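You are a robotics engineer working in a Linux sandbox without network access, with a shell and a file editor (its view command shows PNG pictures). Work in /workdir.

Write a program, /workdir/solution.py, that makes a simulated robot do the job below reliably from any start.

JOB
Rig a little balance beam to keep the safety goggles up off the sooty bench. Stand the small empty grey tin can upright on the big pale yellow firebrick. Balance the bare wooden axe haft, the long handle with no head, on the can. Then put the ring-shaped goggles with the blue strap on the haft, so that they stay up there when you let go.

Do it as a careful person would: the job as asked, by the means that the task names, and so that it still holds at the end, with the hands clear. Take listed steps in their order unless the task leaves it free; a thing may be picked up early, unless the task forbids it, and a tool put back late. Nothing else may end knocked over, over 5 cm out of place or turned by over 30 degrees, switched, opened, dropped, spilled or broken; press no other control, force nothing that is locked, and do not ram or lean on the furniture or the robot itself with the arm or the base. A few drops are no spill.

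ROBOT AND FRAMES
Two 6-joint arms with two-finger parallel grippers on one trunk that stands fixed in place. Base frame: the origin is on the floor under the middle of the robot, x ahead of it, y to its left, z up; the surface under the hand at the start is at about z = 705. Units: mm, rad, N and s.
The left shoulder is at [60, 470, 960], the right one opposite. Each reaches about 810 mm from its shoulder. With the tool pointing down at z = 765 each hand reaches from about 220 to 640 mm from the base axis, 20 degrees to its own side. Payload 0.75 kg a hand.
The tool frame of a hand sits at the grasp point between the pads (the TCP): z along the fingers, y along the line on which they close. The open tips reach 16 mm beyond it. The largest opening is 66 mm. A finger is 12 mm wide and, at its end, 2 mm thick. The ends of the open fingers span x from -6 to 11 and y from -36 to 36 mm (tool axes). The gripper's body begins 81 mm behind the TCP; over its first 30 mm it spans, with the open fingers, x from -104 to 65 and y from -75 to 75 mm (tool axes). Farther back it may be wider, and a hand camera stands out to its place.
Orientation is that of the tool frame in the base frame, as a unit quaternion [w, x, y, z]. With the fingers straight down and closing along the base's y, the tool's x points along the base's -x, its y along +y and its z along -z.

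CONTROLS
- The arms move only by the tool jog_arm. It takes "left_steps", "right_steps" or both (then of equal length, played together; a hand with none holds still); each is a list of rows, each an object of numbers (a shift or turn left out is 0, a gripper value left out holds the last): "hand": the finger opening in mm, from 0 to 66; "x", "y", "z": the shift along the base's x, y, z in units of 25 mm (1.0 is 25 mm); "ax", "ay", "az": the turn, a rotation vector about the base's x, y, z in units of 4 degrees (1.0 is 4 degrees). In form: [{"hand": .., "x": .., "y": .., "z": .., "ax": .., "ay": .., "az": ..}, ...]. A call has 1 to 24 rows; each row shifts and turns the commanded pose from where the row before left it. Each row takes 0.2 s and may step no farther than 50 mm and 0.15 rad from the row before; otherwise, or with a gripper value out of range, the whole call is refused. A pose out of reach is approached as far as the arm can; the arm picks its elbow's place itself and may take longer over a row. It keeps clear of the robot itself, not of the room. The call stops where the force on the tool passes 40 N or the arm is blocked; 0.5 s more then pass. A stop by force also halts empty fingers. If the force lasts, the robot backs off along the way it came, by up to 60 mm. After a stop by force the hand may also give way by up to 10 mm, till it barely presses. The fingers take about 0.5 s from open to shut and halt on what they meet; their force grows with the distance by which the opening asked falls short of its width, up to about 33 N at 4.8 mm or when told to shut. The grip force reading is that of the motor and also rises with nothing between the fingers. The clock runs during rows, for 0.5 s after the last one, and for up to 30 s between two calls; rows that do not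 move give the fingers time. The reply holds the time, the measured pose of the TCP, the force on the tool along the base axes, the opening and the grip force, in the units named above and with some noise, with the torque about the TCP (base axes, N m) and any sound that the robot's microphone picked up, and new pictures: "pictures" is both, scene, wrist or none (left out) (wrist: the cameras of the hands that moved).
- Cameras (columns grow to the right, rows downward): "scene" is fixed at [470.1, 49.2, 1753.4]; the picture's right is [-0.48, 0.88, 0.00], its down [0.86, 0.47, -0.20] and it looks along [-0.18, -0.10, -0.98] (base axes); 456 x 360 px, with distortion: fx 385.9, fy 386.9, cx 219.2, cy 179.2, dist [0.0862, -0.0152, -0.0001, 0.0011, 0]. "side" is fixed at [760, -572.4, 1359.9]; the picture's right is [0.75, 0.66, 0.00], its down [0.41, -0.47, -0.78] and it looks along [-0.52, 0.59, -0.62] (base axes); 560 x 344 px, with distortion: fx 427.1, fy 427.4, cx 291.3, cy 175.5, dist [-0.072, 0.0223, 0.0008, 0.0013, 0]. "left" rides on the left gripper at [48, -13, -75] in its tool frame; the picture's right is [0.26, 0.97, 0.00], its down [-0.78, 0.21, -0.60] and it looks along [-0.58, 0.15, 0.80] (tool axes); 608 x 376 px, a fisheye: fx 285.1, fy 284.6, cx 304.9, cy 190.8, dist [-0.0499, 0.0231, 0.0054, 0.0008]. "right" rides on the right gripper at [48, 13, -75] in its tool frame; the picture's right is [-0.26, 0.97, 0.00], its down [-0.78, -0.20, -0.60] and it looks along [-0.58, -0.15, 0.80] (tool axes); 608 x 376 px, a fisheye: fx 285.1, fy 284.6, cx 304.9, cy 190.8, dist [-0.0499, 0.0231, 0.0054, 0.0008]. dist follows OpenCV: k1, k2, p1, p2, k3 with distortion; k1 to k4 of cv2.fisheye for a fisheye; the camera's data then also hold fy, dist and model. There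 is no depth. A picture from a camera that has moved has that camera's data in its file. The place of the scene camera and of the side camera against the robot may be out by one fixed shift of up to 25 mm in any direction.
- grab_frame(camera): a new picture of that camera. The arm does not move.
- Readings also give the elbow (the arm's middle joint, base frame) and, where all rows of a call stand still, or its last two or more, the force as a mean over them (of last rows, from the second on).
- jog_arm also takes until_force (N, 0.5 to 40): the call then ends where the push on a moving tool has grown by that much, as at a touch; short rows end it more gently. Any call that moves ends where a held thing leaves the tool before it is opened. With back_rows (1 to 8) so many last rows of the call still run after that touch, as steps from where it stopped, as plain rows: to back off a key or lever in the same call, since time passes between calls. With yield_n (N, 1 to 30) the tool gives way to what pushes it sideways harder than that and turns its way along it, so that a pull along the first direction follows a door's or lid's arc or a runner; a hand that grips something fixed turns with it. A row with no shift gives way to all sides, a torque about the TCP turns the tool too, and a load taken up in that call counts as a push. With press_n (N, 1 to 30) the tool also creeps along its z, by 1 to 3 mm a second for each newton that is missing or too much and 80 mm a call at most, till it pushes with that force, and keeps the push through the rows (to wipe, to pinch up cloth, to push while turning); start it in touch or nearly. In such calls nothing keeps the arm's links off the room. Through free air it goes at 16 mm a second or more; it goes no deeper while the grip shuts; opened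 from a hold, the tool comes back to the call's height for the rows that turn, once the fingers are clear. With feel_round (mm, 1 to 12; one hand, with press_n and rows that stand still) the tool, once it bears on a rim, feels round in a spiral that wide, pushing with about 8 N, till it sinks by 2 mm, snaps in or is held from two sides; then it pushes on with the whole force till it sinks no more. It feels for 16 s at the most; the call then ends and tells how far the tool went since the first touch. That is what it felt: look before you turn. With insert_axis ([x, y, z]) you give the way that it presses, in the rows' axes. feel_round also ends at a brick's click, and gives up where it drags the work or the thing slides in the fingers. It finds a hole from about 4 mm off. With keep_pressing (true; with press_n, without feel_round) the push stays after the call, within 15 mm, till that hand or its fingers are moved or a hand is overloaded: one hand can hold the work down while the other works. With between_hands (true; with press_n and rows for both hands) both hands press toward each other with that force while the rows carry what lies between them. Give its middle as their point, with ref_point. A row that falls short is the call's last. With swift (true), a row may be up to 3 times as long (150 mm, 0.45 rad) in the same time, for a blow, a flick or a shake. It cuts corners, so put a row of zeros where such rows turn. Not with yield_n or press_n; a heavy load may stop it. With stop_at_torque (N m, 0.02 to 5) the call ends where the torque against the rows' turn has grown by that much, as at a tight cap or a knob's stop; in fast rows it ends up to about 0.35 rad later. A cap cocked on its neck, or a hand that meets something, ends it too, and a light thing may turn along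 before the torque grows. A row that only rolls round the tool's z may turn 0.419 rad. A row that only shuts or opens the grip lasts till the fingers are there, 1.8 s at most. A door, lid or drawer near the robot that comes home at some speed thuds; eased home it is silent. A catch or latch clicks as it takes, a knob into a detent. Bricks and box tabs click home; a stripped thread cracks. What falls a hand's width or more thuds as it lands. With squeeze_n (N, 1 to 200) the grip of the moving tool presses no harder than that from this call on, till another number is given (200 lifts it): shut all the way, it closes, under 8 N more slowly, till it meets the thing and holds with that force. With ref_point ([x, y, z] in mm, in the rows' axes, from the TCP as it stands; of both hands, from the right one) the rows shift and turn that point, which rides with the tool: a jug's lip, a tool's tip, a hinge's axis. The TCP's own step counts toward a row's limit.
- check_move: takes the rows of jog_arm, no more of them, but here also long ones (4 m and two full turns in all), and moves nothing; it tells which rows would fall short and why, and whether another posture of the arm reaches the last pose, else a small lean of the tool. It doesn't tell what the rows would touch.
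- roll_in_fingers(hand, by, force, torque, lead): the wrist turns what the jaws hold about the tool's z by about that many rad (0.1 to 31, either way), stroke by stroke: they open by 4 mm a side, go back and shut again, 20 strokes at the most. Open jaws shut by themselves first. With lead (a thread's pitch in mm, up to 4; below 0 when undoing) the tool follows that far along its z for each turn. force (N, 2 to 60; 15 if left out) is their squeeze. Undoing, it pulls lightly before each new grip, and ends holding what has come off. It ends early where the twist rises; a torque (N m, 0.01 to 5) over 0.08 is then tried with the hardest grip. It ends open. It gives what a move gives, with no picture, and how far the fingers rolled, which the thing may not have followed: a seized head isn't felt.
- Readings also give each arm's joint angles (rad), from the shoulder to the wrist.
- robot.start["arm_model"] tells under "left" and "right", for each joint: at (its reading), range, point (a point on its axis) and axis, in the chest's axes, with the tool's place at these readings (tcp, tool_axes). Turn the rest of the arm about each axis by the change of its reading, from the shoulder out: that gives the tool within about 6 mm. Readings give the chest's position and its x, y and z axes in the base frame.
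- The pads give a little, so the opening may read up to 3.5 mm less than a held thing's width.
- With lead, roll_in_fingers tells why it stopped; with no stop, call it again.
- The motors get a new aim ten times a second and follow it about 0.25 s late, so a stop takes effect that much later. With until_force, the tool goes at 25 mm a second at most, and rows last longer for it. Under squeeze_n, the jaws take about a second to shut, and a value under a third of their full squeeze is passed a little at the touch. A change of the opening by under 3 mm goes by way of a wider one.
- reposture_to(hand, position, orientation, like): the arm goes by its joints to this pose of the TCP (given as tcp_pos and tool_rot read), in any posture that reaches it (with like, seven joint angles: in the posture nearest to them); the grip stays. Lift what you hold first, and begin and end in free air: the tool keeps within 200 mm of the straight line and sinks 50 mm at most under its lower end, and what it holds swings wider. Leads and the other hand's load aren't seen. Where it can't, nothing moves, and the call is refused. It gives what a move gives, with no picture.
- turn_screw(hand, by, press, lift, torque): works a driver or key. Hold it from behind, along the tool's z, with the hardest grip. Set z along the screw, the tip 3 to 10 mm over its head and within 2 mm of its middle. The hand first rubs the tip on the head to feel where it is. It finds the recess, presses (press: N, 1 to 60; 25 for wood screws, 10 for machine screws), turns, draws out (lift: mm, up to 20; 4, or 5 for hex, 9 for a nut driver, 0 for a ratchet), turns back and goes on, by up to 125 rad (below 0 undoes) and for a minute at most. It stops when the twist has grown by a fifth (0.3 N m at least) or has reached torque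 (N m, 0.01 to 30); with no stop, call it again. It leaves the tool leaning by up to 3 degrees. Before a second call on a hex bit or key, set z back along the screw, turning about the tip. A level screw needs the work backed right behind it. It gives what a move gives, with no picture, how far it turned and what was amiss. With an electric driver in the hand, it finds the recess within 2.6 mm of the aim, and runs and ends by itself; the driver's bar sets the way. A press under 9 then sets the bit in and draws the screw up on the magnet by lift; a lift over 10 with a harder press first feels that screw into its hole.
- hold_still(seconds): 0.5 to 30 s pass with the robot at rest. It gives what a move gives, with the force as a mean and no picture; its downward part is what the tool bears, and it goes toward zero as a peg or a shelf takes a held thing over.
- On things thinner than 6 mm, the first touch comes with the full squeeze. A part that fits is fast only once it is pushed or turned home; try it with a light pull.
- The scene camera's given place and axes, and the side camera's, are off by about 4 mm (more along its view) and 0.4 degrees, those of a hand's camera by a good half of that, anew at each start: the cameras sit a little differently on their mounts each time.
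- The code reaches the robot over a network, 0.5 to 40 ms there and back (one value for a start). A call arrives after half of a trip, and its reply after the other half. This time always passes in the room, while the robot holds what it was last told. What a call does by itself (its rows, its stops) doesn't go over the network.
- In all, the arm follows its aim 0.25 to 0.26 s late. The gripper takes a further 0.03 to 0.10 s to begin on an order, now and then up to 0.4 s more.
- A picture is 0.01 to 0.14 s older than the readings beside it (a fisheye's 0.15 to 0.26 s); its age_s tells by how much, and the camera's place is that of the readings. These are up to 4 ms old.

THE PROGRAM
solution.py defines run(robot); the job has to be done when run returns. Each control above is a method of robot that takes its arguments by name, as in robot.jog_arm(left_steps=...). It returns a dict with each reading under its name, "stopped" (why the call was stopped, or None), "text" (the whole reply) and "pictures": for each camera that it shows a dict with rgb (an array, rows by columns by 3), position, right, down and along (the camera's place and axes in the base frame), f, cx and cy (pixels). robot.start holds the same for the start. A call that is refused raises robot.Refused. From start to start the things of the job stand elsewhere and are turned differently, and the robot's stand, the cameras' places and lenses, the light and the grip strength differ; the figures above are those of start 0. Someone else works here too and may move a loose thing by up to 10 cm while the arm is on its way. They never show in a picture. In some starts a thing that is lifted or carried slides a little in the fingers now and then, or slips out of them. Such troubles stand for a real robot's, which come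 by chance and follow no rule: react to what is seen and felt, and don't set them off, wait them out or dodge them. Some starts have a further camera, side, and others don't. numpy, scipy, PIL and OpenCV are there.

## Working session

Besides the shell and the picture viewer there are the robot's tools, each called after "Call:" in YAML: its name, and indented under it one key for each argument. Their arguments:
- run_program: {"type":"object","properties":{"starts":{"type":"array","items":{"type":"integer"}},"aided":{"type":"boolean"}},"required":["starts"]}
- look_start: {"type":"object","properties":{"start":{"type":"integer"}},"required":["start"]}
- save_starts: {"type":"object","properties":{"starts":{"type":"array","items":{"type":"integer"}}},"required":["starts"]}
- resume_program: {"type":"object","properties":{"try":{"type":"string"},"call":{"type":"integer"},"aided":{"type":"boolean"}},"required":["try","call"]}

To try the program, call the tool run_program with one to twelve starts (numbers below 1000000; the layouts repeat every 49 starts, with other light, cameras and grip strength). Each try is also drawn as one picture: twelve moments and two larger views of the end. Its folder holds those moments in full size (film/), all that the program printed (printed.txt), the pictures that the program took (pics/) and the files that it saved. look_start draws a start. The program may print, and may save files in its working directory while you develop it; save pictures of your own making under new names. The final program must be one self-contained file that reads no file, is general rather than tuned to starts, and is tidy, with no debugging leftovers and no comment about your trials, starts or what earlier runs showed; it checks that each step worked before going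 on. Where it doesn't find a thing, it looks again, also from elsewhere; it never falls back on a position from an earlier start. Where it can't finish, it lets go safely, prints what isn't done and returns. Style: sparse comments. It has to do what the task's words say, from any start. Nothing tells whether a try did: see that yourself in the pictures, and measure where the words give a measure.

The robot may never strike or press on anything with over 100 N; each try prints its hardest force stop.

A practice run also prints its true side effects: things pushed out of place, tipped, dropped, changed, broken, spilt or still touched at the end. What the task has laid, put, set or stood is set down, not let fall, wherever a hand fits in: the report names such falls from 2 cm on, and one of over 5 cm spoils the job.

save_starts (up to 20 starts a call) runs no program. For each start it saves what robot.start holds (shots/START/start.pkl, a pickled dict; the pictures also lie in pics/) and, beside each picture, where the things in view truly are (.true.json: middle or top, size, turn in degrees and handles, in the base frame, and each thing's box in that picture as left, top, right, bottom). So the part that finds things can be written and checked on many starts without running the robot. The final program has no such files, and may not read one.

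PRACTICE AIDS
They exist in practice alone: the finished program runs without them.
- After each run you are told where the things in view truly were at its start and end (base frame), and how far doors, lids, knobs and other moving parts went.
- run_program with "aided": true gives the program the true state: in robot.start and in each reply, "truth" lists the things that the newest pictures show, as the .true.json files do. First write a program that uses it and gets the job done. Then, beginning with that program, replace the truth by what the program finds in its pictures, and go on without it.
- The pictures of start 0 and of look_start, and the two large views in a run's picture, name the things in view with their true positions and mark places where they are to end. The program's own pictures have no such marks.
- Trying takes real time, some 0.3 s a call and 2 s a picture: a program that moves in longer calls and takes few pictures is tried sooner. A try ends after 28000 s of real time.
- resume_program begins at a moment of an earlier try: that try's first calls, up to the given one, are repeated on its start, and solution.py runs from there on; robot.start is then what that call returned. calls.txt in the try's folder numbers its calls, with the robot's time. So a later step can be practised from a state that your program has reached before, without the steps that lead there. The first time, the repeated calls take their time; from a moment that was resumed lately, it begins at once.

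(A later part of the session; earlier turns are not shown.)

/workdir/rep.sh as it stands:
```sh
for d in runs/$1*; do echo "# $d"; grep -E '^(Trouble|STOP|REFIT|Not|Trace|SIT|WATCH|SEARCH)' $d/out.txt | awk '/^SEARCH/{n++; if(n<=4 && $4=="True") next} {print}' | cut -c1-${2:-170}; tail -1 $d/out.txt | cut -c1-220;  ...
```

Call:
run_program:
  starts: [43,47,2,5,6,8,10,11,15,16,17,18]
  aided: true

```text
start 43: the program ran to its end; ended at 273 s after 229 calls; force stops 0; side effects: none; picture: runs/018_start43/film.png
truly, at the start (base frame, mm): tin water can middle [493.0, -215.0, 765.0], turned 55.0 degrees; yellow firebrick middle [505.0, 41.0, 737.0], turned 102.0 degrees; hickory axe haft middle [318.0, -112.0, 716.0], turned -91.0 degrees; safety goggles middle [387.0, 310.0, 742.0], turned -149.0 degrees; ball-pein hammer middle [650.0, -267.0, 717.0], turned 90.0 degrees; centre punch middle [635.0, 50.0, 711.0], turned 0.0 degrees; round hot punch middle [680.0, 15.0, 714.0], turned 0.0 degrees; bottom fuller middle [750.0, -200.0, 749.0], turned -90.0 degrees; lid middle [755.0, -310.0, 781.0], turned -90.0 degrees
truly, at the end (base frame, mm): tin water can middle [505.0, 44.0, 829.0], turned 154.0 degrees; yellow firebrick middle [505.0, 41.0, 737.0], turned 102.0 degrees; hickory axe haft middle [503.0, 43.0, 899.0], turned -75.0 degrees; safety goggles middle [496.0, 26.0, 935.0], turned -165.0 degrees; beeswax tin middle [380.0, -620.0, 716.0], turned -90.0 degrees; vice jaw middle [202.0, 740.0, 775.0], slid to 0.0 (shut 0.0, open 80.0); outside callipers middle [428.0, 668.0, 709.0], turned 90.0 degrees; calliper leg middle [450.0, 636.0, 707.0], turned to 0.0 degrees (shut 0.0, open 60.0)
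truly, parts that move: vice jaw slides from 0 (shut) to 80 (open) mm: 0 at the start, 0 to 0 on the way, 0 at the end; calliper leg turns from 0 (shut) to 60 (open) degrees: 0 at the start, 0 to 0 on the way, 0 at the end; vice screw bar turns from 0 (shut) to 200 (open) degrees: 0 at the start, 0 to 0 on the way, 0 at the end

start 47: the simulator could not run this start; take another

start 2: the program ran to its end; ended at 377 s after 307 calls; force stops 0; side effects: none; picture: runs/018_start2/film.png
truly, at the start (base frame, mm): tin water can middle [493.0, -365.0, 765.0], turned 70.0 degrees; yellow firebrick middle [427.0, 95.0, 737.0], turned 6.0 degrees; hickory axe haft middle [371.0, -230.0, 716.0], turned -90.0 degrees; safety goggles middle [390.0, 283.0, 742.0], turned 24.0 degrees
truly, at the end (base frame, mm): tin water can middle [399.0, 93.0, 829.0], turned 68.0 degrees; yellow firebrick middle [427.0, 95.0, 737.0], turned 6.0 degrees; hickory axe haft middle [399.0, 92.0, 899.0], turned -117.0 degrees; safety goggles middle [389.0, 74.0, 937.0], turned 154.0 degrees; beeswax tin middle [380.0, -620.0, 716.0], turned -90.0 degrees; vice jaw middle [202.0, 740.0, 775.0], slid to 0.0 (shut 0.0, open 80.0); outside callipers middle [428.0, 668.0, 709.0], turned 90.0 degrees; calliper leg middle [450.0, 636.0, 707.0], turned to 0.0 degrees (shut 0.0, open 60.0)
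truly, parts that move: vice jaw slides from 0 (shut) to 80 (open) mm: 0 at the start, 0 to 0 on the way, 0 at the end; calliper leg turns from 0 (shut) to 60 (open) degrees: 0 at the start, 0 to 0 on the way, 0 at the end; forge door turns from 0 (shut) to 100 (open) degrees: 0 at the start, 0 to 0 on the way, 0 at the end; vice screw bar turns from 0 (shut) to 200 (open) degrees: 0 at the start, 0 to 0 on the way, 0 at the end

start 5: the program ran to its end; ended at 367 s after 284 calls; force stops 0; side effects: none; picture: runs/018_start5/film.png
truly, at the start (base frame, mm): tin water can middle [509.0, -300.0, 765.0], turned 93.0 degrees; yellow firebrick middle [497.0, -59.0, 737.0], turned 84.0 degrees; hickory axe haft middle [324.0, 197.0, 716.0], turned 84.0 degrees; safety goggles middle [483.0, 297.0, 742.0], turned -87.0 degrees; ball-pein hammer middle [650.0, -267.0, 717.0], turned 90.0 degrees
truly, at the end (base frame, mm): tin water can middle [504.0, -1.0, 829.0], turned -141.0 degrees; yellow firebrick middle [497.0, -59.0, 737.0], turned 84.0 degrees; hickory axe haft middle [504.0, -2.0, 899.0], turned -127.0 degrees; safety goggles middle [491.0, -17.0, 937.0], turned 144.0 degrees; beeswax tin middle [380.0, -620.0, 716.0], turned -90.0 degrees; vice jaw middle [202.0, 740.0, 775.0], slid to 0.0 (shut 0.0, open 80.0); outside callipers middle [428.0, 669.0, 709.0], turned 90.0 degrees; calliper leg middle [450.0, 636.0, 707.0], turned to 0.0 degrees (shut 0.0, open 60.0); wax brush middle [372.0, -716.0, 711.0], turned -5.0 degrees
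truly, parts that move: vice jaw slides from 0 (shut) to 80 (open) mm: 0 at the start, 0 to 0 on the way, 0 at the end; calliper leg turns from 0 (shut) to 60 (open) degrees: 0 at the start, 0 to 0 on the way, 0 at the end; forge door turns from 0 (shut) to 100 (open) degrees: 0 at the start, 0 to 0 on the way, 0 at the end

start 6: the program ran to its end; ended at 268 s after 222 calls; force stops 0; side effects: none; picture: runs/018_start6/film.png
truly, at the start (base frame, mm): tin water can middle [504.0, -344.0, 765.0], turned -103.0 degrees; yellow firebrick middle [550.0, 0.0, 737.0], turned -90.0 degrees; hickory axe haft middle [421.0, -230.0, 716.0], turned -90.0 degrees; safety goggles middle [529.0, 350.0, 742.0], turned -142.0 degrees; centre punch middle [685.0, 50.0, 711.0], turned 0.0 degrees; ball-pein hammer middle [700.0, -267.0, 717.0], turned 90.0 degrees
truly, at the end (base frame, mm): tin water can middle [550.0, -30.0, 829.0], turned 32.0 degrees; yellow firebrick middle [550.0, 0.0, 737.0], turned -90.0 degrees; hickory axe haft middle [548.0, -30.0, 899.0], turned -120.0 degrees; safety goggles middle [538.0, -45.0, 937.0], turned 150.0 degrees; vice jaw middle [252.0, 740.0, 775.0], slid to 0.0 (shut 0.0, open 80.0); beeswax tin middle [430.0, -620.0, 716.0], turned -90.0 degrees
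truly, parts that move: vice jaw slides from 0 (shut) to 80 (open) mm: 0 at the start, 0 to 0 on the way, 0 at the end; vice screw bar turns from 0 (shut) to 200 (open) degrees: 0 at the start, 0 to 0 on the way, 0 at the end; forge door turns from 0 (shut) to 100 (open) degrees: 0 at the start, 0 to 0 on the way, 0 at the end; calliper leg turns from 0 (shut) to 60 (open) degrees: 0 at the start, 0 to 0 on the way, 0 at the end

start 8: the program ran to its end; ended at 323 s after 248 calls; force stops 0; side effects: none; picture: runs/018_start8/film.png
truly, at the start (base frame, mm): tin water can middle [505.0, -168.0, 765.0], turned -59.0 degrees; yellow firebrick middle [507.0, 142.0, 737.0], turned -97.0 degrees; hickory axe haft middle [341.0, 326.0, 716.0], turned 93.0 degrees; safety goggles middle [482.0, 360.0, 742.0], turned 3.0 degrees; cross-pein hammer middle [665.0, 390.0, 721.0], turned -90.0 degrees; centre punch middle [635.0, 100.0, 711.0], turned 0.0 degrees; ball-pein hammer middle [650.0, -217.0, 717.0], turned 90.0 degrees; flat file middle [745.0, 390.0, 714.0], turned -90.0 degrees; round hot punch middle [680.0, 65.0, 714.0], turned 0.0 degrees
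truly, at the end (base frame, mm): tin water can middle [499.0, 87.0, 829.0], turned -99.0 degrees; yellow firebrick middle [507.0, 142.0, 737.0], turned -97.0 degrees; hickory axe haft middle [499.0, 84.0, 899.0], turned -44.0 degrees; safety goggles middle [511.0, 74.0, 937.0], turned -134.0 degrees; beeswax tin middle [380.0, -570.0, 716.0], turned -90.0 degrees; wax brush middle [372.0, -666.0, 711.0], turned -5.0 degrees
truly, parts that move: vice jaw slides from 0 (shut) to 80 (open) mm: 0 at the start, 0 to 0 on the way, 0 at the end; forge door turns from 0 (shut) to 100 (open) degrees: 0 at the start, 0 to 0 on the way, 0 at the end; calliper leg turns from 0 (shut) to 60 (open) degrees: 0 at the start, 0 to 0 on the way, 0 at the end
Trouble: goggles not at the expected place

start 10: the program ran to its end; ended at 371 s after 309 calls; force stops 0; side effects: none; picture: runs/018_start10/film.png
truly, at the start (base frame, mm): tin water can middle [514.0, -345.0, 765.0], turned 136.0 degrees; yellow firebrick middle [459.0, 19.0, 737.0], turned 177.0 degrees; hickory axe haft middle [338.0, -338.0, 716.0], turned -107.0 degrees; safety goggles middle [410.0, 229.0, 742.0], turned 33.0 degrees; centre punch middle [635.0, 50.0, 711.0], turned 0.0 degrees; round hot punch middle [680.0, 15.0, 714.0], turned 0.0 degrees; cross-pein hammer middle [665.0, 340.0, 721.0], turned -90.0 degrees; ball-pein hammer middle [650.0, -267.0, 717.0], turned 90.0 degrees
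truly, at the end (base frame, mm): tin water can middle [431.0, 21.0, 829.0], turned 59.0 degrees; yellow firebrick middle [459.0, 19.0, 737.0], turned 177.0 degrees; hickory axe haft middle [427.0, 17.0, 899.0], turned 54.0 degrees; safety goggles middle [419.0, 7.0, 937.0], turned 145.0 degrees; beeswax tin middle [380.0, -620.0, 716.0], turned -90.0 degrees; vice jaw middle [202.0, 740.0, 775.0], slid to 0.0 (shut 0.0, open 80.0); outside callipers middle [428.0, 668.0, 709.0], turned 90.0 degrees; calliper leg middle [450.0, 636.0, 707.0], turned to 0.0 degrees (shut 0.0, open 60.0)
truly, parts that move: vice jaw slides from 0 (shut) to 80 (open) mm: 0 at the start, 0 to 0 on the way, 0 at the end; calliper leg turns from 0 (shut) to 60 (open) degrees: 0 at the start, 0 to 0 on the way, 0 at the end; forge door turns from 0 (shut) to 100 (open) degrees: 0 at the start, 0 to 0 on the way, 0 at the end

start 11: the program ran to its end; ended at 275 s after 235 calls; force stops 0; side effects: none; picture: runs/018_start11/film.png
truly, at the start (base frame, mm): tin water can middle [514.0, -149.0, 765.0], turned -179.0 degrees; yellow firebrick middle [512.0, 52.0, 737.0], turned -98.0 degrees; hickory axe haft middle [340.0, -215.0, 716.0], turned -102.0 degrees; safety goggles middle [401.0, 339.0, 742.0], turned 60.0 degrees
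truly, at the end (base frame, mm): tin water can middle [504.0, -1.0, 829.0], turned 113.0 degrees; yellow firebrick middle [512.0, 52.0, 737.0], turned -98.0 degrees; hickory axe haft middle [503.0, -1.0, 899.0], turned -125.0 degrees; safety goggles middle [491.0, -16.0, 937.0], turned 145.0 degrees; beeswax tin middle [380.0, -570.0, 716.0], turned -90.0 degrees; wax brush middle [372.0, -666.0, 711.0], turned -5.0 degrees
truly, parts that move: vice jaw slides from 0 (shut) to 80 (open) mm: 0 at the start, 0 to 0 on the way, 0 at the end; forge door turns from 0 (shut) to 100 (open) degrees: 0 at the start, 0 to 0 on the way, 0 at the end; calliper leg turns from 0 (shut) to 60 (open) degrees: 0 at the start, 0 to 0 on the way, 0 at the end

start 15: the program ran to its end; ended at 367 s after 309 calls; force stops 0; side effects: none; picture: runs/018_start15/film.png
truly, at the start (base frame, mm): tin water can middle [570.0, -329.0, 765.0], turned 46.0 degrees; yellow firebrick middle [564.0, -4.0, 737.0], turned 82.0 degrees; hickory axe haft middle [402.0, -228.0, 716.0], turned -95.0 degrees; safety goggles middle [505.0, 332.0, 742.0], turned -36.0 degrees; ball-pein hammer middle [700.0, -317.0, 717.0], turned 90.0 degrees; centre punch middle [685.0, 0.0, 711.0], turned 0.0 degrees; cross-pein hammer middle [715.0, 290.0, 721.0], turned -90.0 degrees
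truly, at the end (base frame, mm): tin water can middle [559.0, -31.0, 829.0], turned 67.0 degrees; yellow firebrick middle [564.0, -4.0, 737.0], turned 82.0 degrees; hickory axe haft middle [562.0, -32.0, 899.0], turned -122.0 degrees; safety goggles middle [550.0, -50.0, 937.0], turned 149.0 degrees; vice jaw middle [252.0, 690.0, 775.0], slid to 0.0 (shut 0.0, open 80.0); vice screw bar middle [177.0, 690.0, 751.0], turned to 0.0 degrees (shut 0.0, open 200.0); beeswax tin middle [430.0, -670.0, 716.0], turned -90.0 degrees; outside callipers middle [478.0, 618.0, 709.0], turned 90.0 degrees
truly, parts that move: vice jaw slides from 0 (shut) to 80 (open) mm: 0 at the start, 0 to 0 on the way, 0 at the end; vice screw bar turns from 0 (shut) to 200 (open) degrees: 0 at the start, 0 to 0 on the way, 0 at the end; calliper leg turns from 0 (shut) to 60 (open) degrees: 0 at the start, 0 to 0 on the way, 0 at the end; forge door turns from 0 (shut) to 100 (open) degrees: 0 at the start, 0 to 0 on the way, 0 at the end

start 16: the program ran to its end; ended at 291 s after 227 calls; force stops 0; side effects: none; picture: runs/018_start16/film.png
truly, at the start (base frame, mm): tin water can middle [508.0, -367.0, 765.0], turned -89.0 degrees; yellow firebrick middle [513.0, -18.0, 737.0], turned -77.0 degrees; hickory axe haft middle [325.0, -288.0, 716.0], turned -85.0 degrees; safety goggles middle [364.0, 231.0, 742.0], turned 74.0 degrees; centre punch middle [635.0, 0.0, 711.0], turned 0.0 degrees; round hot punch middle [680.0, -35.0, 714.0], turned 0.0 degrees; cross-pein hammer middle [665.0, 290.0, 721.0], turned -90.0 degrees; ball-pein hammer middle [650.0, -317.0, 717.0], turned 90.0 degrees; beeswax tin middle [380.0, -670.0, 716.0], turned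 -90.0 degrees
truly, at the end (base frame, mm): tin water can middle [514.0, -16.0, 829.0], turned 39.0 degrees; yellow firebrick middle [513.0, -18.0, 737.0], turned -77.0 degrees; hickory axe haft middle [513.0, -17.0, 899.0], turned 62.0 degrees; safety goggles middle [496.0, -28.0, 936.0], turned 151.0 degrees; vice jaw middle [202.0, 690.0, 775.0], slid to 0.0 (shut 0.0, open 80.0); beeswax tin middle [380.0, -670.0, 716.0], turned -90.0 degrees; outside callipers middle [428.0, 619.0, 709.0], turned 90.0 degrees; calliper leg middle [450.0, 586.0, 707.0], turned to 0.0 degrees (shut 0.0, open 60.0); vice screw bar middle [127.0, 690.0, 751.0], turned to 0.0 degrees (shut 0.0, open 200.0)
truly, parts that move: vice jaw slides from 0 (shut) to 80 (open) mm: 0 at the start, 0 to 0 on the way, 0 at the end; calliper leg turns from 0 (shut) to 60 (open) degrees: 0 at the start, 0 to 0 on the way, 0 at the end; vice screw bar turns from 0 (shut) to 200 (open) degrees: 0 at the start, 0 to 0 on the way, 0 at the end; forge door turns from 0 (shut) to 100 (open) degrees: 0 at the start, 0 to 0 on the way, 0 at the end

start 17: the program ran to its end; ended at 309 s after 258 calls; force stops 0; side effects: none; picture: runs/018_start17/film.png
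truly, at the start (base frame, mm): tin water can middle [510.0, -185.0, 765.0], turned 18.0 degrees; yellow firebrick middle [491.0, 50.0, 737.0], turned -93.0 degrees; hickory axe haft middle [341.0, 127.0, 716.0], turned 85.0 degrees; safety goggles middle [490.0, 289.0, 742.0], turned -86.0 degrees; cross-pein hammer middle [665.0, 340.0, 721.0], turned -90.0 degrees; centre punch middle [635.0, 50.0, 711.0], turned 0.0 degrees
truly, at the end (base frame, mm): tin water can middle [492.0, 51.0, 829.0], turned 95.0 degrees; yellow firebrick middle [491.0, 50.0, 737.0], turned -93.0 degrees; hickory axe haft middle [493.0, 51.0, 899.0], turned 136.0 degrees; safety goggles middle [506.0, 39.0, 937.0], turned -134.0 degrees; beeswax tin middle [380.0, -620.0, 716.0], turned -90.0 degrees; vice jaw middle [202.0, 740.0, 775.0], slid to 0.0 (shut 0.0, open 80.0); outside callipers middle [428.0, 669.0, 709.0], turned 90.0 degrees; calliper leg middle [450.0, 636.0, 707.0], turned to 0.0 degrees (shut 0.0, open 60.0)
truly, parts that move: vice jaw slides from 0 (shut) to 80 (open) mm: 0 at the start, 0 to 0 on the way, 0 at the end; calliper leg turns from 0 (shut) to 60 (open) degrees: 0 at the start, 0 to 0 on the way, 0 at the end; vice screw bar turns from 0 (shut) to 200 (open) degrees: 0 at the start, 0 to 0 on the way, 0 at the end
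Trouble: haft slipped out of the fingers

start 18: the program ran to its end; ended at 312 s after 244 calls; force stops 0; side effects: none; picture: runs/018_start18/film.png
truly, at the start (base frame, mm): tin water can middle [516.0, -324.0, 765.0], turned 160.0 degrees; yellow firebrick middle [527.0, -55.0, 737.0], turned 107.0 degrees; hickory axe haft middle [355.0, -228.0, 716.0], turned -85.0 degrees; safety goggles middle [503.0, 270.0, 742.0], turned -105.0 degrees; ball-pein hammer middle [700.0, -317.0, 717.0], turned 90.0 degrees; beeswax tin middle [430.0, -670.0, 716.0], turned -90.0 degrees; lid middle [805.0, -360.0, 781.0], turned -90.0 degrees
truly, at the end (base frame, mm): tin water can middle [525.0, -53.0, 829.0], turned 86.0 degrees; yellow firebrick middle [527.0, -55.0, 737.0], turned 107.0 degrees; hickory axe haft middle [525.0, -54.0, 899.0], turned -120.0 degrees; safety goggles middle [518.0, -72.0, 937.0], turned 149.0 degrees; vice jaw middle [252.0, 690.0, 775.0], slid to 0.0 (shut 0.0, open 80.0); vice screw bar middle [177.0, 690.0, 751.0], turned to 0.0 degrees (shut 0.0, open 200.0); beeswax tin middle [430.0, -670.0, 716.0], turned -90.0 degrees; outside callipers middle [478.0, 618.0, 709.0], turned 90.0 degrees
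truly, parts that move: vice jaw slides from 0 (shut) to 80 (open) mm: 0 at the start, 0 to 0 on the way, 0 at the end; vice screw bar turns from 0 (shut) to 200 (open) degrees: 0 at the start, 0 to 0 on the way, 0 at the end; calliper leg turns from 0 (shut) to 60 (open) degrees: 0 at the start, 0 to 0 on the way, 0 at the end; forge door turns from 0 (shut) to 100 (open) degrees: 0 at the start, 0 to 0 on the way, 0 at the end
Trouble: can moved
```

```bash
cd /workdir; sed -i 's/|WATCH//' rep.sh; sh rep.sh 018
```

```text
# runs/018_start10
SIT True roll -3.8 notch [-47.5   1.5  23.7] true tilt 8
truth [('can', [431.0, 21.0, 829.0], 0, 59.0), ('haft', [427.0, 17.0, 899.0], 5, 54.0), ('goggles', [419.0, 7.0, 937.0], 8, 145.0)]
# runs/018_start11
REFIT can right [73.0, 0.39] [78.0, 0.81]
SIT True roll -1.0 notch [39.9 -0.2 24.5] true tilt 7
truth [('can', [504.0, -1.0, 829.0], 0, 113.0), ('haft', [503.0, -1.0, 899.0], 5, -125.0), ('goggles', [491.0, -16.0, 937.0], 7, 145.0)]
# runs/018_start15
REFIT haft left [57.0, 0.77] [78.0, 0.77]
SIT True roll -0.8 notch [36.  -0.5 25.3] true tilt 7
truth [('can', [559.0, -31.0, 829.0], 0, 67.0), ('haft', [562.0, -32.0, 899.0], 5, -122.0), ('goggles', [550.0, -50.0, 937.0], 7, 149.0)]
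# runs/018_start16
REFIT haft side [249.0, 0.77] [246.0, 0.94]
SIT False roll -10.6 notch [-42.7  -2.5  24. ] true tilt 13
truth [('can', [514.0, -16.0, 829.0], 0, 39.0), ('haft', [513.0, -17.0, 899.0], 5, 62.0), ('goggles', [496.0, -28.0, 936.0], 13, 151.0)]
# runs/018_start17
Trouble: haft slipped out of the fingers
SEARCH  91 haft: True  b[2 1 0] c[2 1 0]t0/0 h[ 2 -1  1]t0/5 g[3 1 0]t0/1 ([342.0, 129.0, 716.0], 5) 10s
SIT True roll 1.3 notch [37.5 -1.  26.1] true tilt 7
truth [('can', [492.0, 51.0, 829.0], 0, 95.0), ('haft', [493.0, 51.0, 899.0], 5, 136.0), ('goggles', [506.0, 39.0, 937.0], 7, -134.0)]
# runs/018_start18
REFIT can side [63.0, 0.0] [63.0, 1.0]
Trouble: can moved
REFIT haft left [72.0, 0.59] [71.0, 0.78]
SIT True roll 3.5 notch [38.4 -2.  24.2] true tilt 8
truth [('can', [525.0, -53.0, 829.0], 0, 86.0), ('haft', [525.0, -54.0, 899.0], 5, -120.0), ('goggles', [518.0, -72.0, 937.0], 9, 149.0)]
# runs/018_start2
SIT True roll -0.7 notch [34.5 -0.5 25.3] true tilt 7
truth [('can', [399.0, 93.0, 829.0], 0, 68.0), ('haft', [399.0, 92.0, 899.0], 5, -117.0), ('goggles', [389.0, 74.0, 937.0], 7, 154.0)]
# runs/018_start43
SIT False roll -12.0 notch [36.   1.  23.1] true tilt 14
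truth [('can', [505.0, 44.0, 829.0], 0, 154.0), ('haft', [503.0, 43.0, 899.0], 5, -75.0), ('goggles', [496.0, 26.0, 935.0], 14, -165.0)]
# runs/018_start47
REFIT can right [73.0, 0.5] [72.0, 0.68]
SIT False roll -8.9 notch [-38.4   1.1  22.7] true tilt 12
SEARCH 355 goggles: False  ([-102.0, 380.0, 37.0], 1) 9s
SEARCH 360 goggles: False  ([-102.0, 380.0, 37.0], 1) 9s
SEARCH 365 goggles: False  ([-102.0, 380.0, 37.0], 1) 10s
SEARCH 370 goggles: False  ([-102.0, 380.0, 37.0], 1) 8s
SEARCH 376 goggles: False  ([-102.0, 380.0, 37.0], 1) 10s
SEARCH 381 goggles: False  ([-102.0, 380.0, 37.0], 1) 9s
SEARCH 386 goggles: False  ([-102.0, 380.0, 37.0], 1) 10s
Trouble: goggles not found
SEARCH 395 goggles: False  ([-102.0, 380.0, 37.0], 1) 10s
SEARCH 400 goggles: False  ([-102.0, 380.0, 37.0], 1) 10s
SEARCH 405 goggles: False  ([-102.0, 380.0, 37.0], 1) 9s
SEARCH 410 goggles: False  ([-102.0, 380.0, 37.0], 1) 9s
SEARCH 416 goggles: False  ([-102.0, 380.0, 37.0], 1) 9s
SEARCH 421 goggles: False  ([-102.0, 380.0, 37.0], 1) 9s
SEARCH 426 goggles: False  ([-102.0, 380.0, 37.0], 1) 10s
Trouble: goggles not found
SEARCH 435 goggles: False  ([-102.0, 380.0, 37.0], 1) 10s
SEARCH 440 goggles: False  ([-102.0, 380.0, 37.0], 1) 10s
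SEARCH 445 goggles: False  ([-102.0, 380.0, 37.0], 1) 10s
SEARCH 450 goggles: False  ([-102.0, 380.0, 37.0], 1) 10s
SEARCH 456 goggles: False  ([-102.0, 380.0, 37.0], 1) 7s
SEARCH 461 goggles: False  ([-102.0, 380.0, 37.0], 1) 8s
SEARCH 466 goggles: False  ([-102.0, 380.0, 37.0], 1) 9s
Trouble: goggles not found
SEARCH 475 goggles: False  ([-102.0, 380.0, 37.0], 1) 9s
SEARCH 480 goggles: False  ([-102.0, 380.0, 37.0], 1) 9s
SEARCH 485 goggles: False  ([-102.0, 380.0, 37.0], 1) 9s
SEARCH 490 goggles: False  ([-102.0, 380.0, 37.0], 1) 7s
SEARCH 496 goggles: False  ([-102.0, 380.0, 37.0], 1) 6s
SEARCH 501 goggles: False  ([-102.0, 380.0, 37.0], 1) 7s
SEARCH 506 goggles: False  ([-102.0, 380.0, 37.0], 1) 6s
Trouble: goggles not found
SEARCH 515 goggles: False  ([-102.0, 380.0, 37.0], 1) 7s
SEARCH 520 goggles: False  ([-102.0, 380.0, 37.0], 1) 6s
SEARCH 525 goggles: False  ([-102.0, 380.0, 37.0], 1) 8s
SEARCH 530 goggles: False  ([-102.0, 380.0, 37.0], 1) 7s
SEARCH 536 goggles: False  ([-102.0, 380.0, 37.0], 1) 7s
SEARCH 541 goggles: False  ([-102.0, 380.0, 37.0], 1) 7s
SEARCH 546 goggles: False  ([-102.0, 380.0, 37.0], 1) 6s
Trouble: goggles not found
SEARCH 555 goggles: False  ([-102.0, 380.0, 37.0], 1) 7s
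SEARCH 560 goggles: False  ([-102.0, 380.0, 37.0], 1) 6s
SEARCH 565 goggles: False  ([-102.0, 380.0, 37.0], 1) 7s
SEARCH 570 goggles: False  ([-102.0, 380.0, 37.0], 1) 7s
SEARCH 576 goggles: False  ([-102.0, 380.0, 37.0], 1) 7s
SEARCH 581 goggles: False  ([-102.0, 380.0, 37.0], 1) 7s
SEARCH 586 goggles: False  ([-102.0, 380.0, 37.0], 1) 6s
Trouble: goggles not found
SEARCH 595 goggles: False  ([-102.0, 380.0, 37.0], 1) 6s
SEARCH 600 goggles: False  ([-102.0, 380.0, 37.0], 1) 6s
SEARCH 605 goggles: False  ([-102.0, 380.0, 37.0], 1) 6s
SEARCH 610 goggles: False  ([-102.0, 380.0, 37.0], 1) 6s
SEARCH 616 goggles: False  ([-102.0, 380.0, 37.0], 1) 8s
SEARCH 621 goggles: False  ([-102.0, 380.0, 37.0], 1) 9s
SEARCH 626 goggles: False  ([-102.0, 380.0, 37.0], 1) 8s
Trouble: goggles not found
SEARCH 635 goggles: False  ([-102.0, 380.0, 37.0], 1) 6s
SEARCH 640 goggles: False  ([-102.0, 380.0, 37.0], 1) 7s
SEARCH 645 goggles: False  ([-102.0, 380.0, 37.0], 1) 8s
SEARCH 650 goggles: False  ([-102.0, 380.0, 37.0], 1) 7s
SEARCH 656 goggles: False  ([-102.0, 380.0, 37.0], 1) 9s
SEARCH 661 goggles: False  ([-102.0, 380.0, 37.0], 1) 9s
SEARCH 666 goggles: False  ([-102.0, 380.0, 37.0], 1) 8s
Trouble: goggles not found
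SEARCH 675 goggles: False  ([-102.0, 380.0, 37.0], 1) 9s
SEARCH 680 goggles: False  ([-102.0, 380.0, 37.0], 1) 8s
SEARCH 685 goggles: False  ([-102.0, 380.0, 37.0], 1) 9s
SEARCH 690 goggles: False  ([-102.0, 380.0, 37.0], 1) 8s
SEARCH 696 goggles: False  ([-102.0, 380.0, 37.0], 1) 8s
SEARCH 701 goggles: False  ([-102.0, 380.0, 37.0], 1) 10s
SEARCH 706 goggles: False  ([-102.0, 380.0, 37.0], 1) 9s
Trouble: goggles not found
SEARCH 715 goggles: False  ([-102.0, 380.0, 37.0], 1) 8s
SEARCH 720 goggles: False  ([-102.0, 380.0, 37.0], 1) 8s
SEARCH 725 goggles: False  ([-102.0, 380.0, 37.0], 1) 9s
SEARCH 730 goggles: False  ([-102.0, 380.0, 37.0], 1) 9s
SEARCH 736 goggles: False  ([-102.0, 380.0, 37.0], 1) 9s
SEARCH 741 goggles: False  ([-102.0, 380.0, 37.0], 1) 10s
SEARCH 746 goggles: False  ([-102.0, 380.0, 37.0], 1) 9s
Trouble: goggles not found
SEARCH 755 goggles: False  ([-102.0, 380.0, 37.0], 1) 9s
SEARCH 760 goggles: False  ([-102.0, 380.0, 37.0], 1) 9s
SEARCH 765 goggles: False  ([-102.0, 380.0, 37.0], 1) 9s
SEARCH 770 goggles: False  ([-102.0, 380.0, 37.0], 1) 9s
SEARCH 776 goggles: False  ([-102.0, 380.0, 37.0], 1) 9s
SEARCH 781 goggles: False  ([-102.0, 380.0, 37.0], 1) 10s
SEARCH 786 goggles: False  ([-102.0, 380.0, 37.0], 1) 9s
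Trouble: goggles not found
SEARCH 795 goggles: False  ([-102.0, 380.0, 37.0], 1) 9s
SEARCH 800 goggles: False  ([-102.0, 380.0, 37.0], 1) 9s
SEARCH 805 goggles: False  ([-102.0, 380.0, 37.0], 1) 9s
SEARCH 810 goggles: False  ([-102.0, 380.0, 37.0], 1) 9s
SEARCH 816 goggles: False  ([-102.0, 380.0, 37.0], 1) 9s
SEARCH 821 goggles: False  ([-102.0, 380.0, 37.0], 1) 9s
SEARCH 826 goggles: False  ([-102.0, 380.0, 37.0], 1) 8s
Trouble: goggles not found
SEARCH 835 goggles: False  ([-102.0, 380.0, 37.0], 1) 8s
SEARCH 840 goggles: False  ([-102.0, 380.0, 37.0], 1) 8s
SEARCH 845 goggles: False  ([-102.0, 380.0, 37.0], 1) 9s
SEARCH 850 goggles: False  ([-102.0, 380.0, 37.0], 1) 9s
SEARCH 856 goggles: False  ([-102.0, 380.0, 37.0], 1) 8s
SEARCH 861 goggles: False  ([-102.0, 380.0, 37.0], 1) 9s
SEARCH 866 goggles: False  ([-102.0, 380.0, 37.0], 1) 9s
Trouble: goggles not found
SEARCH 875 goggles: False  ([-102.0, 380.0, 37.0], 1) 8s
SEARCH 880 goggles: False  ([-102.0, 380.0, 37.0], 1) 8s
SEARCH 885 goggles: False  ([-102.0, 380.0, 37.0], 1) 9s
SEARCH 890 goggles: False  ([-102.0, 380.0, 37.0], 1) 8s
SEARCH 896 goggles: False  ([-102.0, 380.0, 37.0], 1) 8s
SEARCH 901 goggles: False  ([-102.0, 380.0, 37.0], 1) 10s
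SEARCH 906 goggles: False  ([-102.0, 380.0, 37.0], 1) 9s
Trouble: goggles not found
SEARCH 915 goggles: False  ([-102.0, 380.0, 37.0], 1) 9s
SEARCH 920 goggles: False  ([-102.0, 380.0, 37.0], 1) 8s
SEARCH 925 goggles: False  ([-102.0, 380.0, 37.0], 1) 8s
SEARCH 930 goggles: False  ([-102.0, 380.0, 37.0], 1) 8s
SEARCH 936 goggles: False  ([-102.0, 380.0, 37.0], 1) 8s
SEARCH 941 goggles: False  ([-102.0, 380.0, 37.0], 1) 9s
SEARCH 946 goggles: False  ([-102.0, 380.0, 37.0], 1) 8s
Trouble: goggles not found
SEARCH 955 goggles: False  ([-102.0, 380.0, 37.0], 1) 8s
SEARCH 960 goggles: False  ([-102.0, 380.0, 37.0], 1) 8s
SEARCH 965 goggles: False  ([-102.0, 380.0, 37.0], 1) 8s
SEARCH 970 goggles: False  ([-102.0, 380.0, 37.0], 1) 8s
SEARCH 976 goggles: False  ([-102.0, 380.0, 37.0], 1) 8s
SEARCH 981 goggles: False  ([-102.0, 380.0, 37.0], 1) 8s
SEARCH 986 goggles: False  ([-102.0, 380.0, 37.0], 1) 8s
Trouble: goggles not found
SEARCH 995 goggles: False  ([-102.0, 380.0, 37.0], 1) 8s
SEARCH 1000 goggles: False  ([-102.0, 380.0, 37.0], 1) 8s
SEARCH 1005 goggles: False  ([-102.0, 380.0, 37.0], 1) 8s
SEARCH 1010 goggles: False  ([-102.0, 380.0, 37.0], 1) 8s
SEARCH 1016 goggles: False  ([-102.0, 380.0, 37.0], 1) 7s
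SEARCH 1021 goggles: False  ([-102.0, 380.0, 37.0], 1) 8s
SEARCH 1026 goggles: False  ([-102.0, 380.0, 37.0], 1) 7s
Trouble: goggles not found
1031 == find goggles
# runs/018_start5
SIT True roll -0.9 notch [-41.2   1.4  25. ] true tilt 7
truth [('can', [504.0, -1.0, 829.0], 0, -141.0), ('haft', [504.0, -2.0, 899.0], 5, -127.0), ('goggles', [491.0, -17.0, 937.0], 7, 144.0)]
# runs/018_start6
SIT True roll -0.5 notch [38.9 -0.9 25.4] true tilt 7
truth [('can', [550.0, -30.0, 829.0], 0, 32.0), ('haft', [548.0, -30.0, 899.0], 4, -120.0), ('goggles', [538.0, -45.0, 937.0], 7, 150.0)]
# runs/018_start8
Trouble: goggles not at the expected place
SEARCH  89 goggles: True  b[ 4 -4  0] c[ 4 -4  0]t0/0 h[ 6 -1  1]t0/5 g[ 7 -2  0]t0/1 ([555.0, 403.0, 742.0], 1) 1s
SIT True roll 2.0 notch [-38.9   0.4  28. ] true tilt 7
truth [('can', [499.0, 87.0, 829.0], 0, -99.0), ('haft', [499.0, 84.0, 899.0], 5, -44.0), ('goggles', [511.0, 74.0, 937.0], 7, -134.0)]
```

```bash
cd /workdir; for s in 47 43; do echo "## $s"; awk '/== watch/{f=1} f{print} /== find goggles/{if(f)exit}' runs/018_start$s/out.txt | cut -c1-150 | sed 's/  b\[.*g\(\*\?\[\)/ g\1/; s/ play.*//' | grep -v 'right b' | head -75; done
```

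```text
## 47
255 == watch left
255 == fingers right 66
       width 66.0
257 r n18 to [ 545 -139  978] miss [-1.1 -0.5 21.3] [ 1.5 -1.7  0.4] F[-19  -8  -3] w66.0
WATCH ['right', 'left']
259   left  b0:0.00 c0:0.00 h68:0.82 g118:0.89  g*[10 -4  0]t6/6
260   scene b42:1.00 c12:0.59 h130:0.79 g112:0.52  g*[10 -4  1]t6/6
261   side  b96:0.97 c50:1.00 h154:0.62 g155:0.89  g*[10 -4  1]t6/6
262 l n5 to [541  80 966] miss [-1.6 -0.9  0.4] [-0.3 -0.1 -0.3] F[ 19 -21  -1] w45.2
263 l n1 to [541  80 966] miss [1.4 0.4 0.1] [0.3 0.1 0.1] F[ 16 -17  -1] w45.2
265   left  b0:0.00 c0:0.00 h67:0.64 g118:0.91  g*[10 -5  0]t10/11
266 l n2 to [541  81 959] miss [ 1.5 -0.3 -0.1] [-0.1  0.2  0.2] F[ 6 -7  3] w45.2
267 l n1 to [541  81 959] miss [ 1.6  0.4 -4. ] [ 0.4 -0.2 -0.2] F[-14  14  -4] w45.2
268 l n1 to [541  81 959] miss [-0.7 -0.1 -1. ] [-0.1  0.1 -0.3] F[-9  9  1] w45.2
270   left  b0:0.00 c0:0.00 h66:0.63 g120:0.91  g*[10 -5  0]t10/11
271 l n4 to [541  81 953] miss [-1.7  1.8 -5.2] [ 0.6  0.3 -0. ] F[ 2 -4 -2] w45.2
273   left  b0:0.00 c0:0.00 h68:0.62 g119:0.87  g*[10 -5  0]t11/11
274 l n2 to [541  82 966] miss [ 0.6 -0.8  9.1] [-0.7 -0.5  0.4] F[ 17 -20  -3] w45.2
275 l n2 to [541  82 966] miss [ 0.   0.3 -2.1] [ 0.   0.2 -0.3] F[ 7 -5 -6] w45.2
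276 l n1 to [541  82 966] miss [0.  0.2 0.4] [ 0.3 -0.2  0.1] F[ 16 -21  -1] w45.2
278   left  b0:0.00 c0:0.00 h67:0.70 g118:0.84  g*[11 -5  1]t10/11
279 l n2 to [540  82 960] miss [-1.  -0.6 -3.7] [ 0.2  0.4 -0.1] F[ 9 -9  1] w45.2
280 l n1 to [540  82 960] miss [ 1.4 -1.7  2.8] [-0.5 -0.3  0.4] F[ 1 -1  2] w45.2
281 l n1 to [540  82 960] miss [ 1.6 -1.6  1.1] [-0.2 -0.3  0.1] F[-14  16  -3] w45.2
282 l n1 to [540  82 960] miss [ 0.6 -0.7 -2.5] [ 0.3 -0.  -0.6] F[-15  16  -2] w45.2
283 l n1 to [540  82 960] miss [ 0.2 -0.3  3.4] [-0.5 -0.4  0.3] F[-11  12  -2] w45.2
284 l n1 to [540  82 960] miss [-0.1  0.4  3. ] [-0.2 -0.2  0.3] F[ 13 -14  -4] w45.2
286   left  b0:0.00 c0:0.00 h67:0.66 g117:0.86  g*[11 -5 -1]t10/10
287 l n2 to [540  83 953] miss [-0.6 -0.3 -1.2] [-0.1  0.2 -0.7] F[ 18 -21  -1] w45.0
289   left  b0:0.00 c0:0.00 h65:0.62 g119:0.87  g*[11 -5 -1]t10/11
290 l n3 to [540  83 967] miss [-0.2  2.  -2. ] [ 0.5 -0.2 -0. ] F[ 0 -2 -8] w45.0
291 l n1 to [540  83 967] miss [ 0.1 -1.4  2.7] [-0.3  0.3  0. ] F[ 18 -19  -1] w45.0
292 l n1 to [540  83 967] miss [ 0.5 -0.5  1.8] [-0.1  0.   0.1] F[-5  6 -5] w45.0
293 l n1 to [540  83 967] miss [ 0.6  0.5 -1.8] [ 0.2 -0.2  0.1] F[-13  14  -3] w45.0
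294 l n1 to [540  83 967] miss [-0.2 -1.4  0.5] [-0.2  0.   0. ] F[0 0 2] w45.0
295 l n1 to [540  83 967] miss [ 0.2  0.6 -2.7] [ 0.3  0.1 -0.1] F[-15  18  -5] w45.0
297   left  b0:0.00 c0:0.00 h67:0.68 g120:0.77  g*[11 -5  0]t10/11
298 l n2 to [540  83 961] miss [-0.1 -0.2  2.6] [-0.3  0.1  0.2] F[ 15 -17   0] w45.0
299 l n1 to [540  83 961] miss [-0.8  1.  -3.3] [ 0.3 -0.1 -0.2] F[ 0 -1 -9] w45.0
300 l n1 to [540  83 961] miss [-0.  -0.1 -1.7] [0.3 0.1 0.2] F[ 18 -20  -1] w45.0
301 l n1 to [540  83 961] miss [ 0.1 -1.6 -2. ] [-0.2  0.2  0. ] F[-10  12  -2] w45.0
302 l n1 to [540  83 961] miss [ 0.6 -0.6  2.2] [-0.4 -0.1  0.1] F[-14  16  -3] w45.0
303 l n1 to [540  83 961] miss [ 0.3  0.6 -0.1] [-0.1 -0.2  0. ] F[-9  8 -2] w45.0
305   left  b0:0.00 c0:0.00 h65:0.71 g119:0.90  g*[11 -5  0]t10/11
306 l n4 to [540  83 954] miss [-1.9 -3.4  0.8] [-0.6  0.3  0.2] F[ 7 -7  7] w45.0
308   left  b0:0.00 c0:0.00 h70:0.73 g120:0.91  g*[11 -5  0]t10/10
309 l n4 to [540  82 967] miss [1.5 3.2 1.5] [-0.1 -0.3  0. ] F[-16  19  -4] w45.0
310 l n1 to [540  82 967] miss [-0.6  0.9 -1. ] [ 0.5  0.3 -0.3] F[ 17 -21  -1] w45.0
312   left  b0:0.00 c0:0.00 h69:0.78 g118:0.87  g*[11 -5 -1]t11/11
313 l n2 to [540  82 961] miss [-0.4 -1.1  2.2] [-0.2 -0.1 -0.2] F[ 1 -2  5] w45.0
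314 l n1 to [540  82 961] miss [ 0.2  1.5 -1.6] [-0.2  0.   0.4] F[-2  3 -8] w45.0
315 l n1 to [540  82 961] miss [ 0.2  1.3 -6.4] [0.3 0.5 0.1] F[ 18 -21  -2] w45.0
316 l n1 to [540  82 961] miss [ 0.9 -0.2 -1.1] [ 0.3 -0.  -0.3] F[-4  4  2] w45.0
318   left  b0:0.00 c0:0.00 h65:0.77 g121:0.88  g*[11 -5  1]t10/11
319 l n4 to [540  82 954] miss [ 0.2 -0.3 -0.6] [ 0.2  0.  -0.1] F[ 2 -4  6] w45.0
321   left  b0:0.00 c0:0.00 h70:0.71 g124:0.86  g*[11 -5  0]t10/11
322 l n3 to [540  82 967] miss [-0.1  1.   1.7] [ 0.1 -0.  -0. ] F[-15  18  -4] w45.0
323 l n1 to [540  82 967] miss [-0.7 -1.4  1.8] [-0.3 -0.3  0.1] F[ 10 -11  -4] w45.0
324 l n1 to [540  82 967] miss [-0.8 -0.5 -2.6] [ 0.4  0.2 -0. ] F[ 15 -16  -2] w45.0
325 l n1 to [540  82 967] miss [ 0.1  0.6 -3.2] [0.2 0.3 0.2] F[-2  2  3] w45.0
326 l n1 to [540  82 967] miss [-0.2 -0.5  2.6] [-0.1 -0.1  0. ] F[-12  14  -2] w45.0
327 l n1 to [540  82 967] miss [-0.9  0.7 -1. ] [ 0.2  0.  -0.1] F[ 4 -5 -3] w45.0
329   left  b0:0.00 c0:0.00 h69:0.86 g121:0.88  g*[10 -6  1]t10/11
330 l n2 to [540  82 960] miss [ 0.8  0.5 -0.3] [ 0.  -0.2  0. ] F[ 17 -18  -1] w45.0
332   left  b0:0.00 c0:0.00 h66:0.83 g123:0.88  g*[10 -6  1]t10/10
333 l n4 to [540  82 953] miss [-0.9 -1.2 -0.3] [-0.7  1.   0.7] F[ 2 -1  6] w45.0
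335   left  b0:0.00 c0:0.00 h70:0.71 g120:0.87  g*[10 -6  1]t10/10
335 == sit_level left
335 == fingers left 56 2
       width 55.8
338   left  b0:0.00 c0:0.00 h72:0.70 g114:0.85  g[10 -5  0]t10/11
340   left  b0:0.00 c0:0.00 h72:0.72 g114:0.88  g[11 -6  0]t11/12
SIT False roll -8.9 notch [-38.4   1.1  22.7] true tilt 12
340 == let_go left
340 == fingers left 66 5
## 43
140 == watch left
140 == fingers right 66
       width 65.6
142 r n18 to [ 500 -136  978] miss [-0.2 -0.3 17.4] [ 1.  -1.6  0. ] F[-17  -7  -2] w65.6
WATCH ['right', 'left']
144   left  b22:1.00 c0:0.00 h100:0.92 g107:0.97  g*[3 0 0]t10/10
145   scene b58:1.00 c26:0.92 h37:0.81 g133:0.94  g*[3 0 1]t10/10
146   side  b113:1.00 c61:1.00 h209:0.80 g137:0.90  g*[3 0 1]t10/10
147 l n3 to [494  84 965] miss [-1.4  1.9 -4. ] [ 0.2  0.4 -0.1] F[ 15 -19   2] w43.4
148 l n1 to [494  84 965] miss [0.7 0.  4.3] [-0.2 -0.2  0. ] F[ 18 -22   2] w43.4
149 l n1 to [494  84 965] miss [ 0.8 -1.7  4. ] [-0.6 -0.5 -0. ] F[ 1  0 -9] w43.4
150 l n1 to [494  84 965] miss [ 0.8  0.4 -0.7] [ 0.5 -0.2  0.1] F[ 4 -6 -7] w43.4
152   left  b24:1.00 c0:0.00 h103:0.92 g107:0.91  g*[ 3  0 -2]t10/11
153 l n2 to [494  85 958] miss [-1.3 -0.2 -1.2] [ 0.1  0.1 -0.2] F[ 16 -21   1] w43.4
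154 l n1 to [494  85 958] miss [ 0.1 -1.1  1.4] [-0. -0. -0.] F[ 11 -11  -2] w43.4
155 l n1 to [494  85 958] miss [ 0.5 -1.   0.9] [-0.  -0.1  0.2] F[-8  8 -5] w43.4
157   left  b23:0.98 c7:0.43 h101:0.92 g108:0.94  g*[4 0 0]t10/11
158 l n3 to [493  84 952] miss [ 0.1  0.3 -4.6] [0.1 0.1 0. ] F[ 2 -2  6] w43.4
160   left  b24:1.00 c4:0.50 h99:0.88 g107:0.94  g*[ 4 -1 -1]t10/11
161 l n2 to [493  84 965] miss [-0.7  1.1  0.2] [-0.   0.1  0. ] F[ -2   3 -10] w43.4
163   left  b23:1.00 c0:0.00 h101:0.92 g107:0.90  g*[ 4 -1 -2]t10/11
164 l n2 to [493  85 959] miss [1.5 1.1 2.8] [-0.  -0.1 -0.3] F[ 17 -22   2] w43.4
165 l n1 to [493  85 959] miss [-0.2  0.9 -2.4] [ 0.1 -0.   0.4] F[ 0  0 -9] w43.4
166 l n1 to [493  85 959] miss [0.1 0.1 0.6] [ 0.1  0.  -0.1] F[ 17 -20   2] w43.4
168   left  b23:1.00 c4:0.74 h101:0.91 g107:0.89  g*[ 4 -1 -1]t10/11
169 l n3 to [492  84 952] miss [-0.7 -1.7 -1.5] [-0.  0. -0.] F[-1  3  2] w43.4
171   left  b22:1.00 c11:1.00 h100:0.94 g104:0.94  g*[ 5 -2  0]t10/10
172 l n3 to [492  85 966] miss [0.5 1.6 0.5] [-0.  -0.1  0.2] F[ 2  0 -8] w43.4
173 l n1 to [492  85 966] miss [-0.5  1.1 -0. ] [ 0.1  0.  -0. ] F[ 18 -22   2] w43.4
175   left  b21:1.00 c0:0.00 h101:0.93 g105:0.92  g*[ 4 -1 -1]t10/10
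176 l n2 to [492  84 960] miss [ 0.3 -1.5  0.1] [-0.1  0.  -0. ] F[ 18 -22   2] w43.4
177 l n1 to [492  84 960] miss [ 0.7 -0.7 -0.1] [-0.1 -0.1 -0.1] F[-13  16  -4] w43.4
179   left  b21:1.00 c6:0.73 h99:0.93 g105:0.93  g*[ 4 -1 -1]t10/10
180 l n3 to [492  84 953] miss [-1.3 -2.2  0.5] [-0.  -0.1  0.1] F[ 1 -2  6] w43.4
182   left  b22:0.96 c12:1.00 h100:0.91 g107:0.95  g*[ 4 -2 -1]t10/10
183 l n3 to [492  85 966] miss [-0.2  1.3  0.4] [0.1 0.3 0.2] F[  2  -1 -10] w43.4
185   left  b22:1.00 c0:0.00 h101:0.95 g104:0.92  g*[ 4 -2 -1]t10/11
186 l n2 to [492  85 960] miss [ 1.9  0.2 -0.9] [ 0.2  0.1 -0.2] F[ 12 -13  -2] w43.4
187 l n1 to [492  85 960] miss [ 0.2  0.5 -0.4] [-0.2 -0.2 -0.1] F[-13  14  -3] w43.4
189   left  b21:1.00 c2:1.00 h98:0.95 g105:0.91  g*[ 4 -1 -1]t10/10
190 l n4 to [491  85 953] miss [-0.7  0.3 -0.1] [0.2 0.  0.4] F[ 8 -8  4] w43.4
192   left  b23:0.96 c9:1.00 h102:0.91 g108:0.95  g*[ 4 -1  0]t10/10
193 l n3 to [491  85 967] miss [-0.4 -1.9  2.8] [-0.2  0.2  0.1] F[ -1   1 -10] w43.4
194 l n1 to [491  85 967] miss [-1.2  1.6 -2.1] [ 0.1 -0.  -0.1] F[-16  19  -7] w43.4
195 l n1 to [491  85 967] miss [-0.5  2.3 -2.1] [ 0.   0.1 -0.1] F[ 11 -14   0] w43.4
196 l n1 to [491  85 967] miss [-0.1  0.2  4. ] [-0.3 -0.3  0.1] F[ 18 -23   2] w43.4
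197 l n1 to [491  85 967] miss [ 0.4 -0.2  1.6] [ 0.  -0.1  0.1] F[ 14 -17  -1] w43.4
198 l n1 to [491  85 967] miss [ 0.5 -0.2  1.3] [ 0.  -0.1  0.1] F[ 6 -6 -5] w43.4
200   left  b20:0.95 c0:0.00 h101:0.95 g104:0.91  g*[ 4 -2 -1]t10/10
201 l n2 to [491  85 960] miss [ 1.2 -2.7  6.9] [-0.7 -0.1 -0.2] F[ 13 -15   4] w43.4
202 l n1 to [491  85 960] miss [ 1.2 -0.  -2.8] [ 0.  -0.2 -0.1] F[-10  12  -7] w43.4
203 l n1 to [491  85 960] miss [-0.3  0.9 -1.4] [ 0.5  0.2 -0.2] F[ 4 -5  6] w43.4
204 l n1 to [491  85 960] miss [-0.1  0.4 -1.1] [ 0.3  0.2 -0.1] F[-12  12  -4] w43.4
206   left  b23:1.00 c0:0.00 h102:0.86 g109:0.92  g*[ 4 -2 -1]t10/11
207 l n4 to [491  85 954] miss [-0.1 -0.4 -2.3] [-0.1  0.1  0.1] F[ 2 -2  6] w43.4
209   left  b22:0.97 c7:1.00 h101:0.94 g106:0.95  g*[ 4 -2  0]t10/10
209 == sit_level left
209 == fingers left 56 2
       width 56.4
212   left  b9:1.00 c28:0.81 h120:0.91 g110:0.65  g[ 6 -2  6]t16/14
214   left  b9:1.00 c28:0.84 h118:0.92 g111:0.66  g[ 5 -2  6]t17/14
SIT False roll -12.0 notch [36.   1.  23.1] true tilt 14
214 == let_go left
214 == fingers left 66 5
       width 64.1
216 l n7 to [483  87 991] miss [-1.8  0.3 -9.1] [0.5 0.2 0.1] F[ 1  1 -8] w64.1
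217 l n4 to [ 485   86 1040] miss [-1.1  0.6  5.5] [-0.6 -0.2  0.1] F[-17  21 -10] w64.1
219   left  b13:1.00 c26:1.00 h109:0.98 g110:0.35 MISSING ['goggles'] g[ 5 -2  6]t17/14
219 == survey
220 l n16 to [ 300  480 1080] miss [  0.7  -1.1 -21.9] [ 2.   1.2 -0.6] F[12 -1  5] w64.1
221 r n18 to [ 300 -480 1080] miss [ -2.   -0.2 -14.9] [ 2.   0.5 -0.4] F[ 3  0 -8] w65.6
222   scene b65:1.00 c11:0.81 h153:0.94 g188:0.86  g[ 3 -2  5]t17/14
223   side  b118:1.00 c53:0.99 h204:0.85 g177:0.60  g[ 4 -2  4]t17/14
224   left  b7:1.00 c25:1.00 h0:0.00 g17:0.88  g[ 4 -2  4]t17/14
truth [('can', [505.0, 44.0, 829.0], 0, 154.0), ('haft', [503.0, 43.0, 899.0], 5, -75.0), ('goggles', [496.0, 26.0, 935.0], 14, -165.0)]
```

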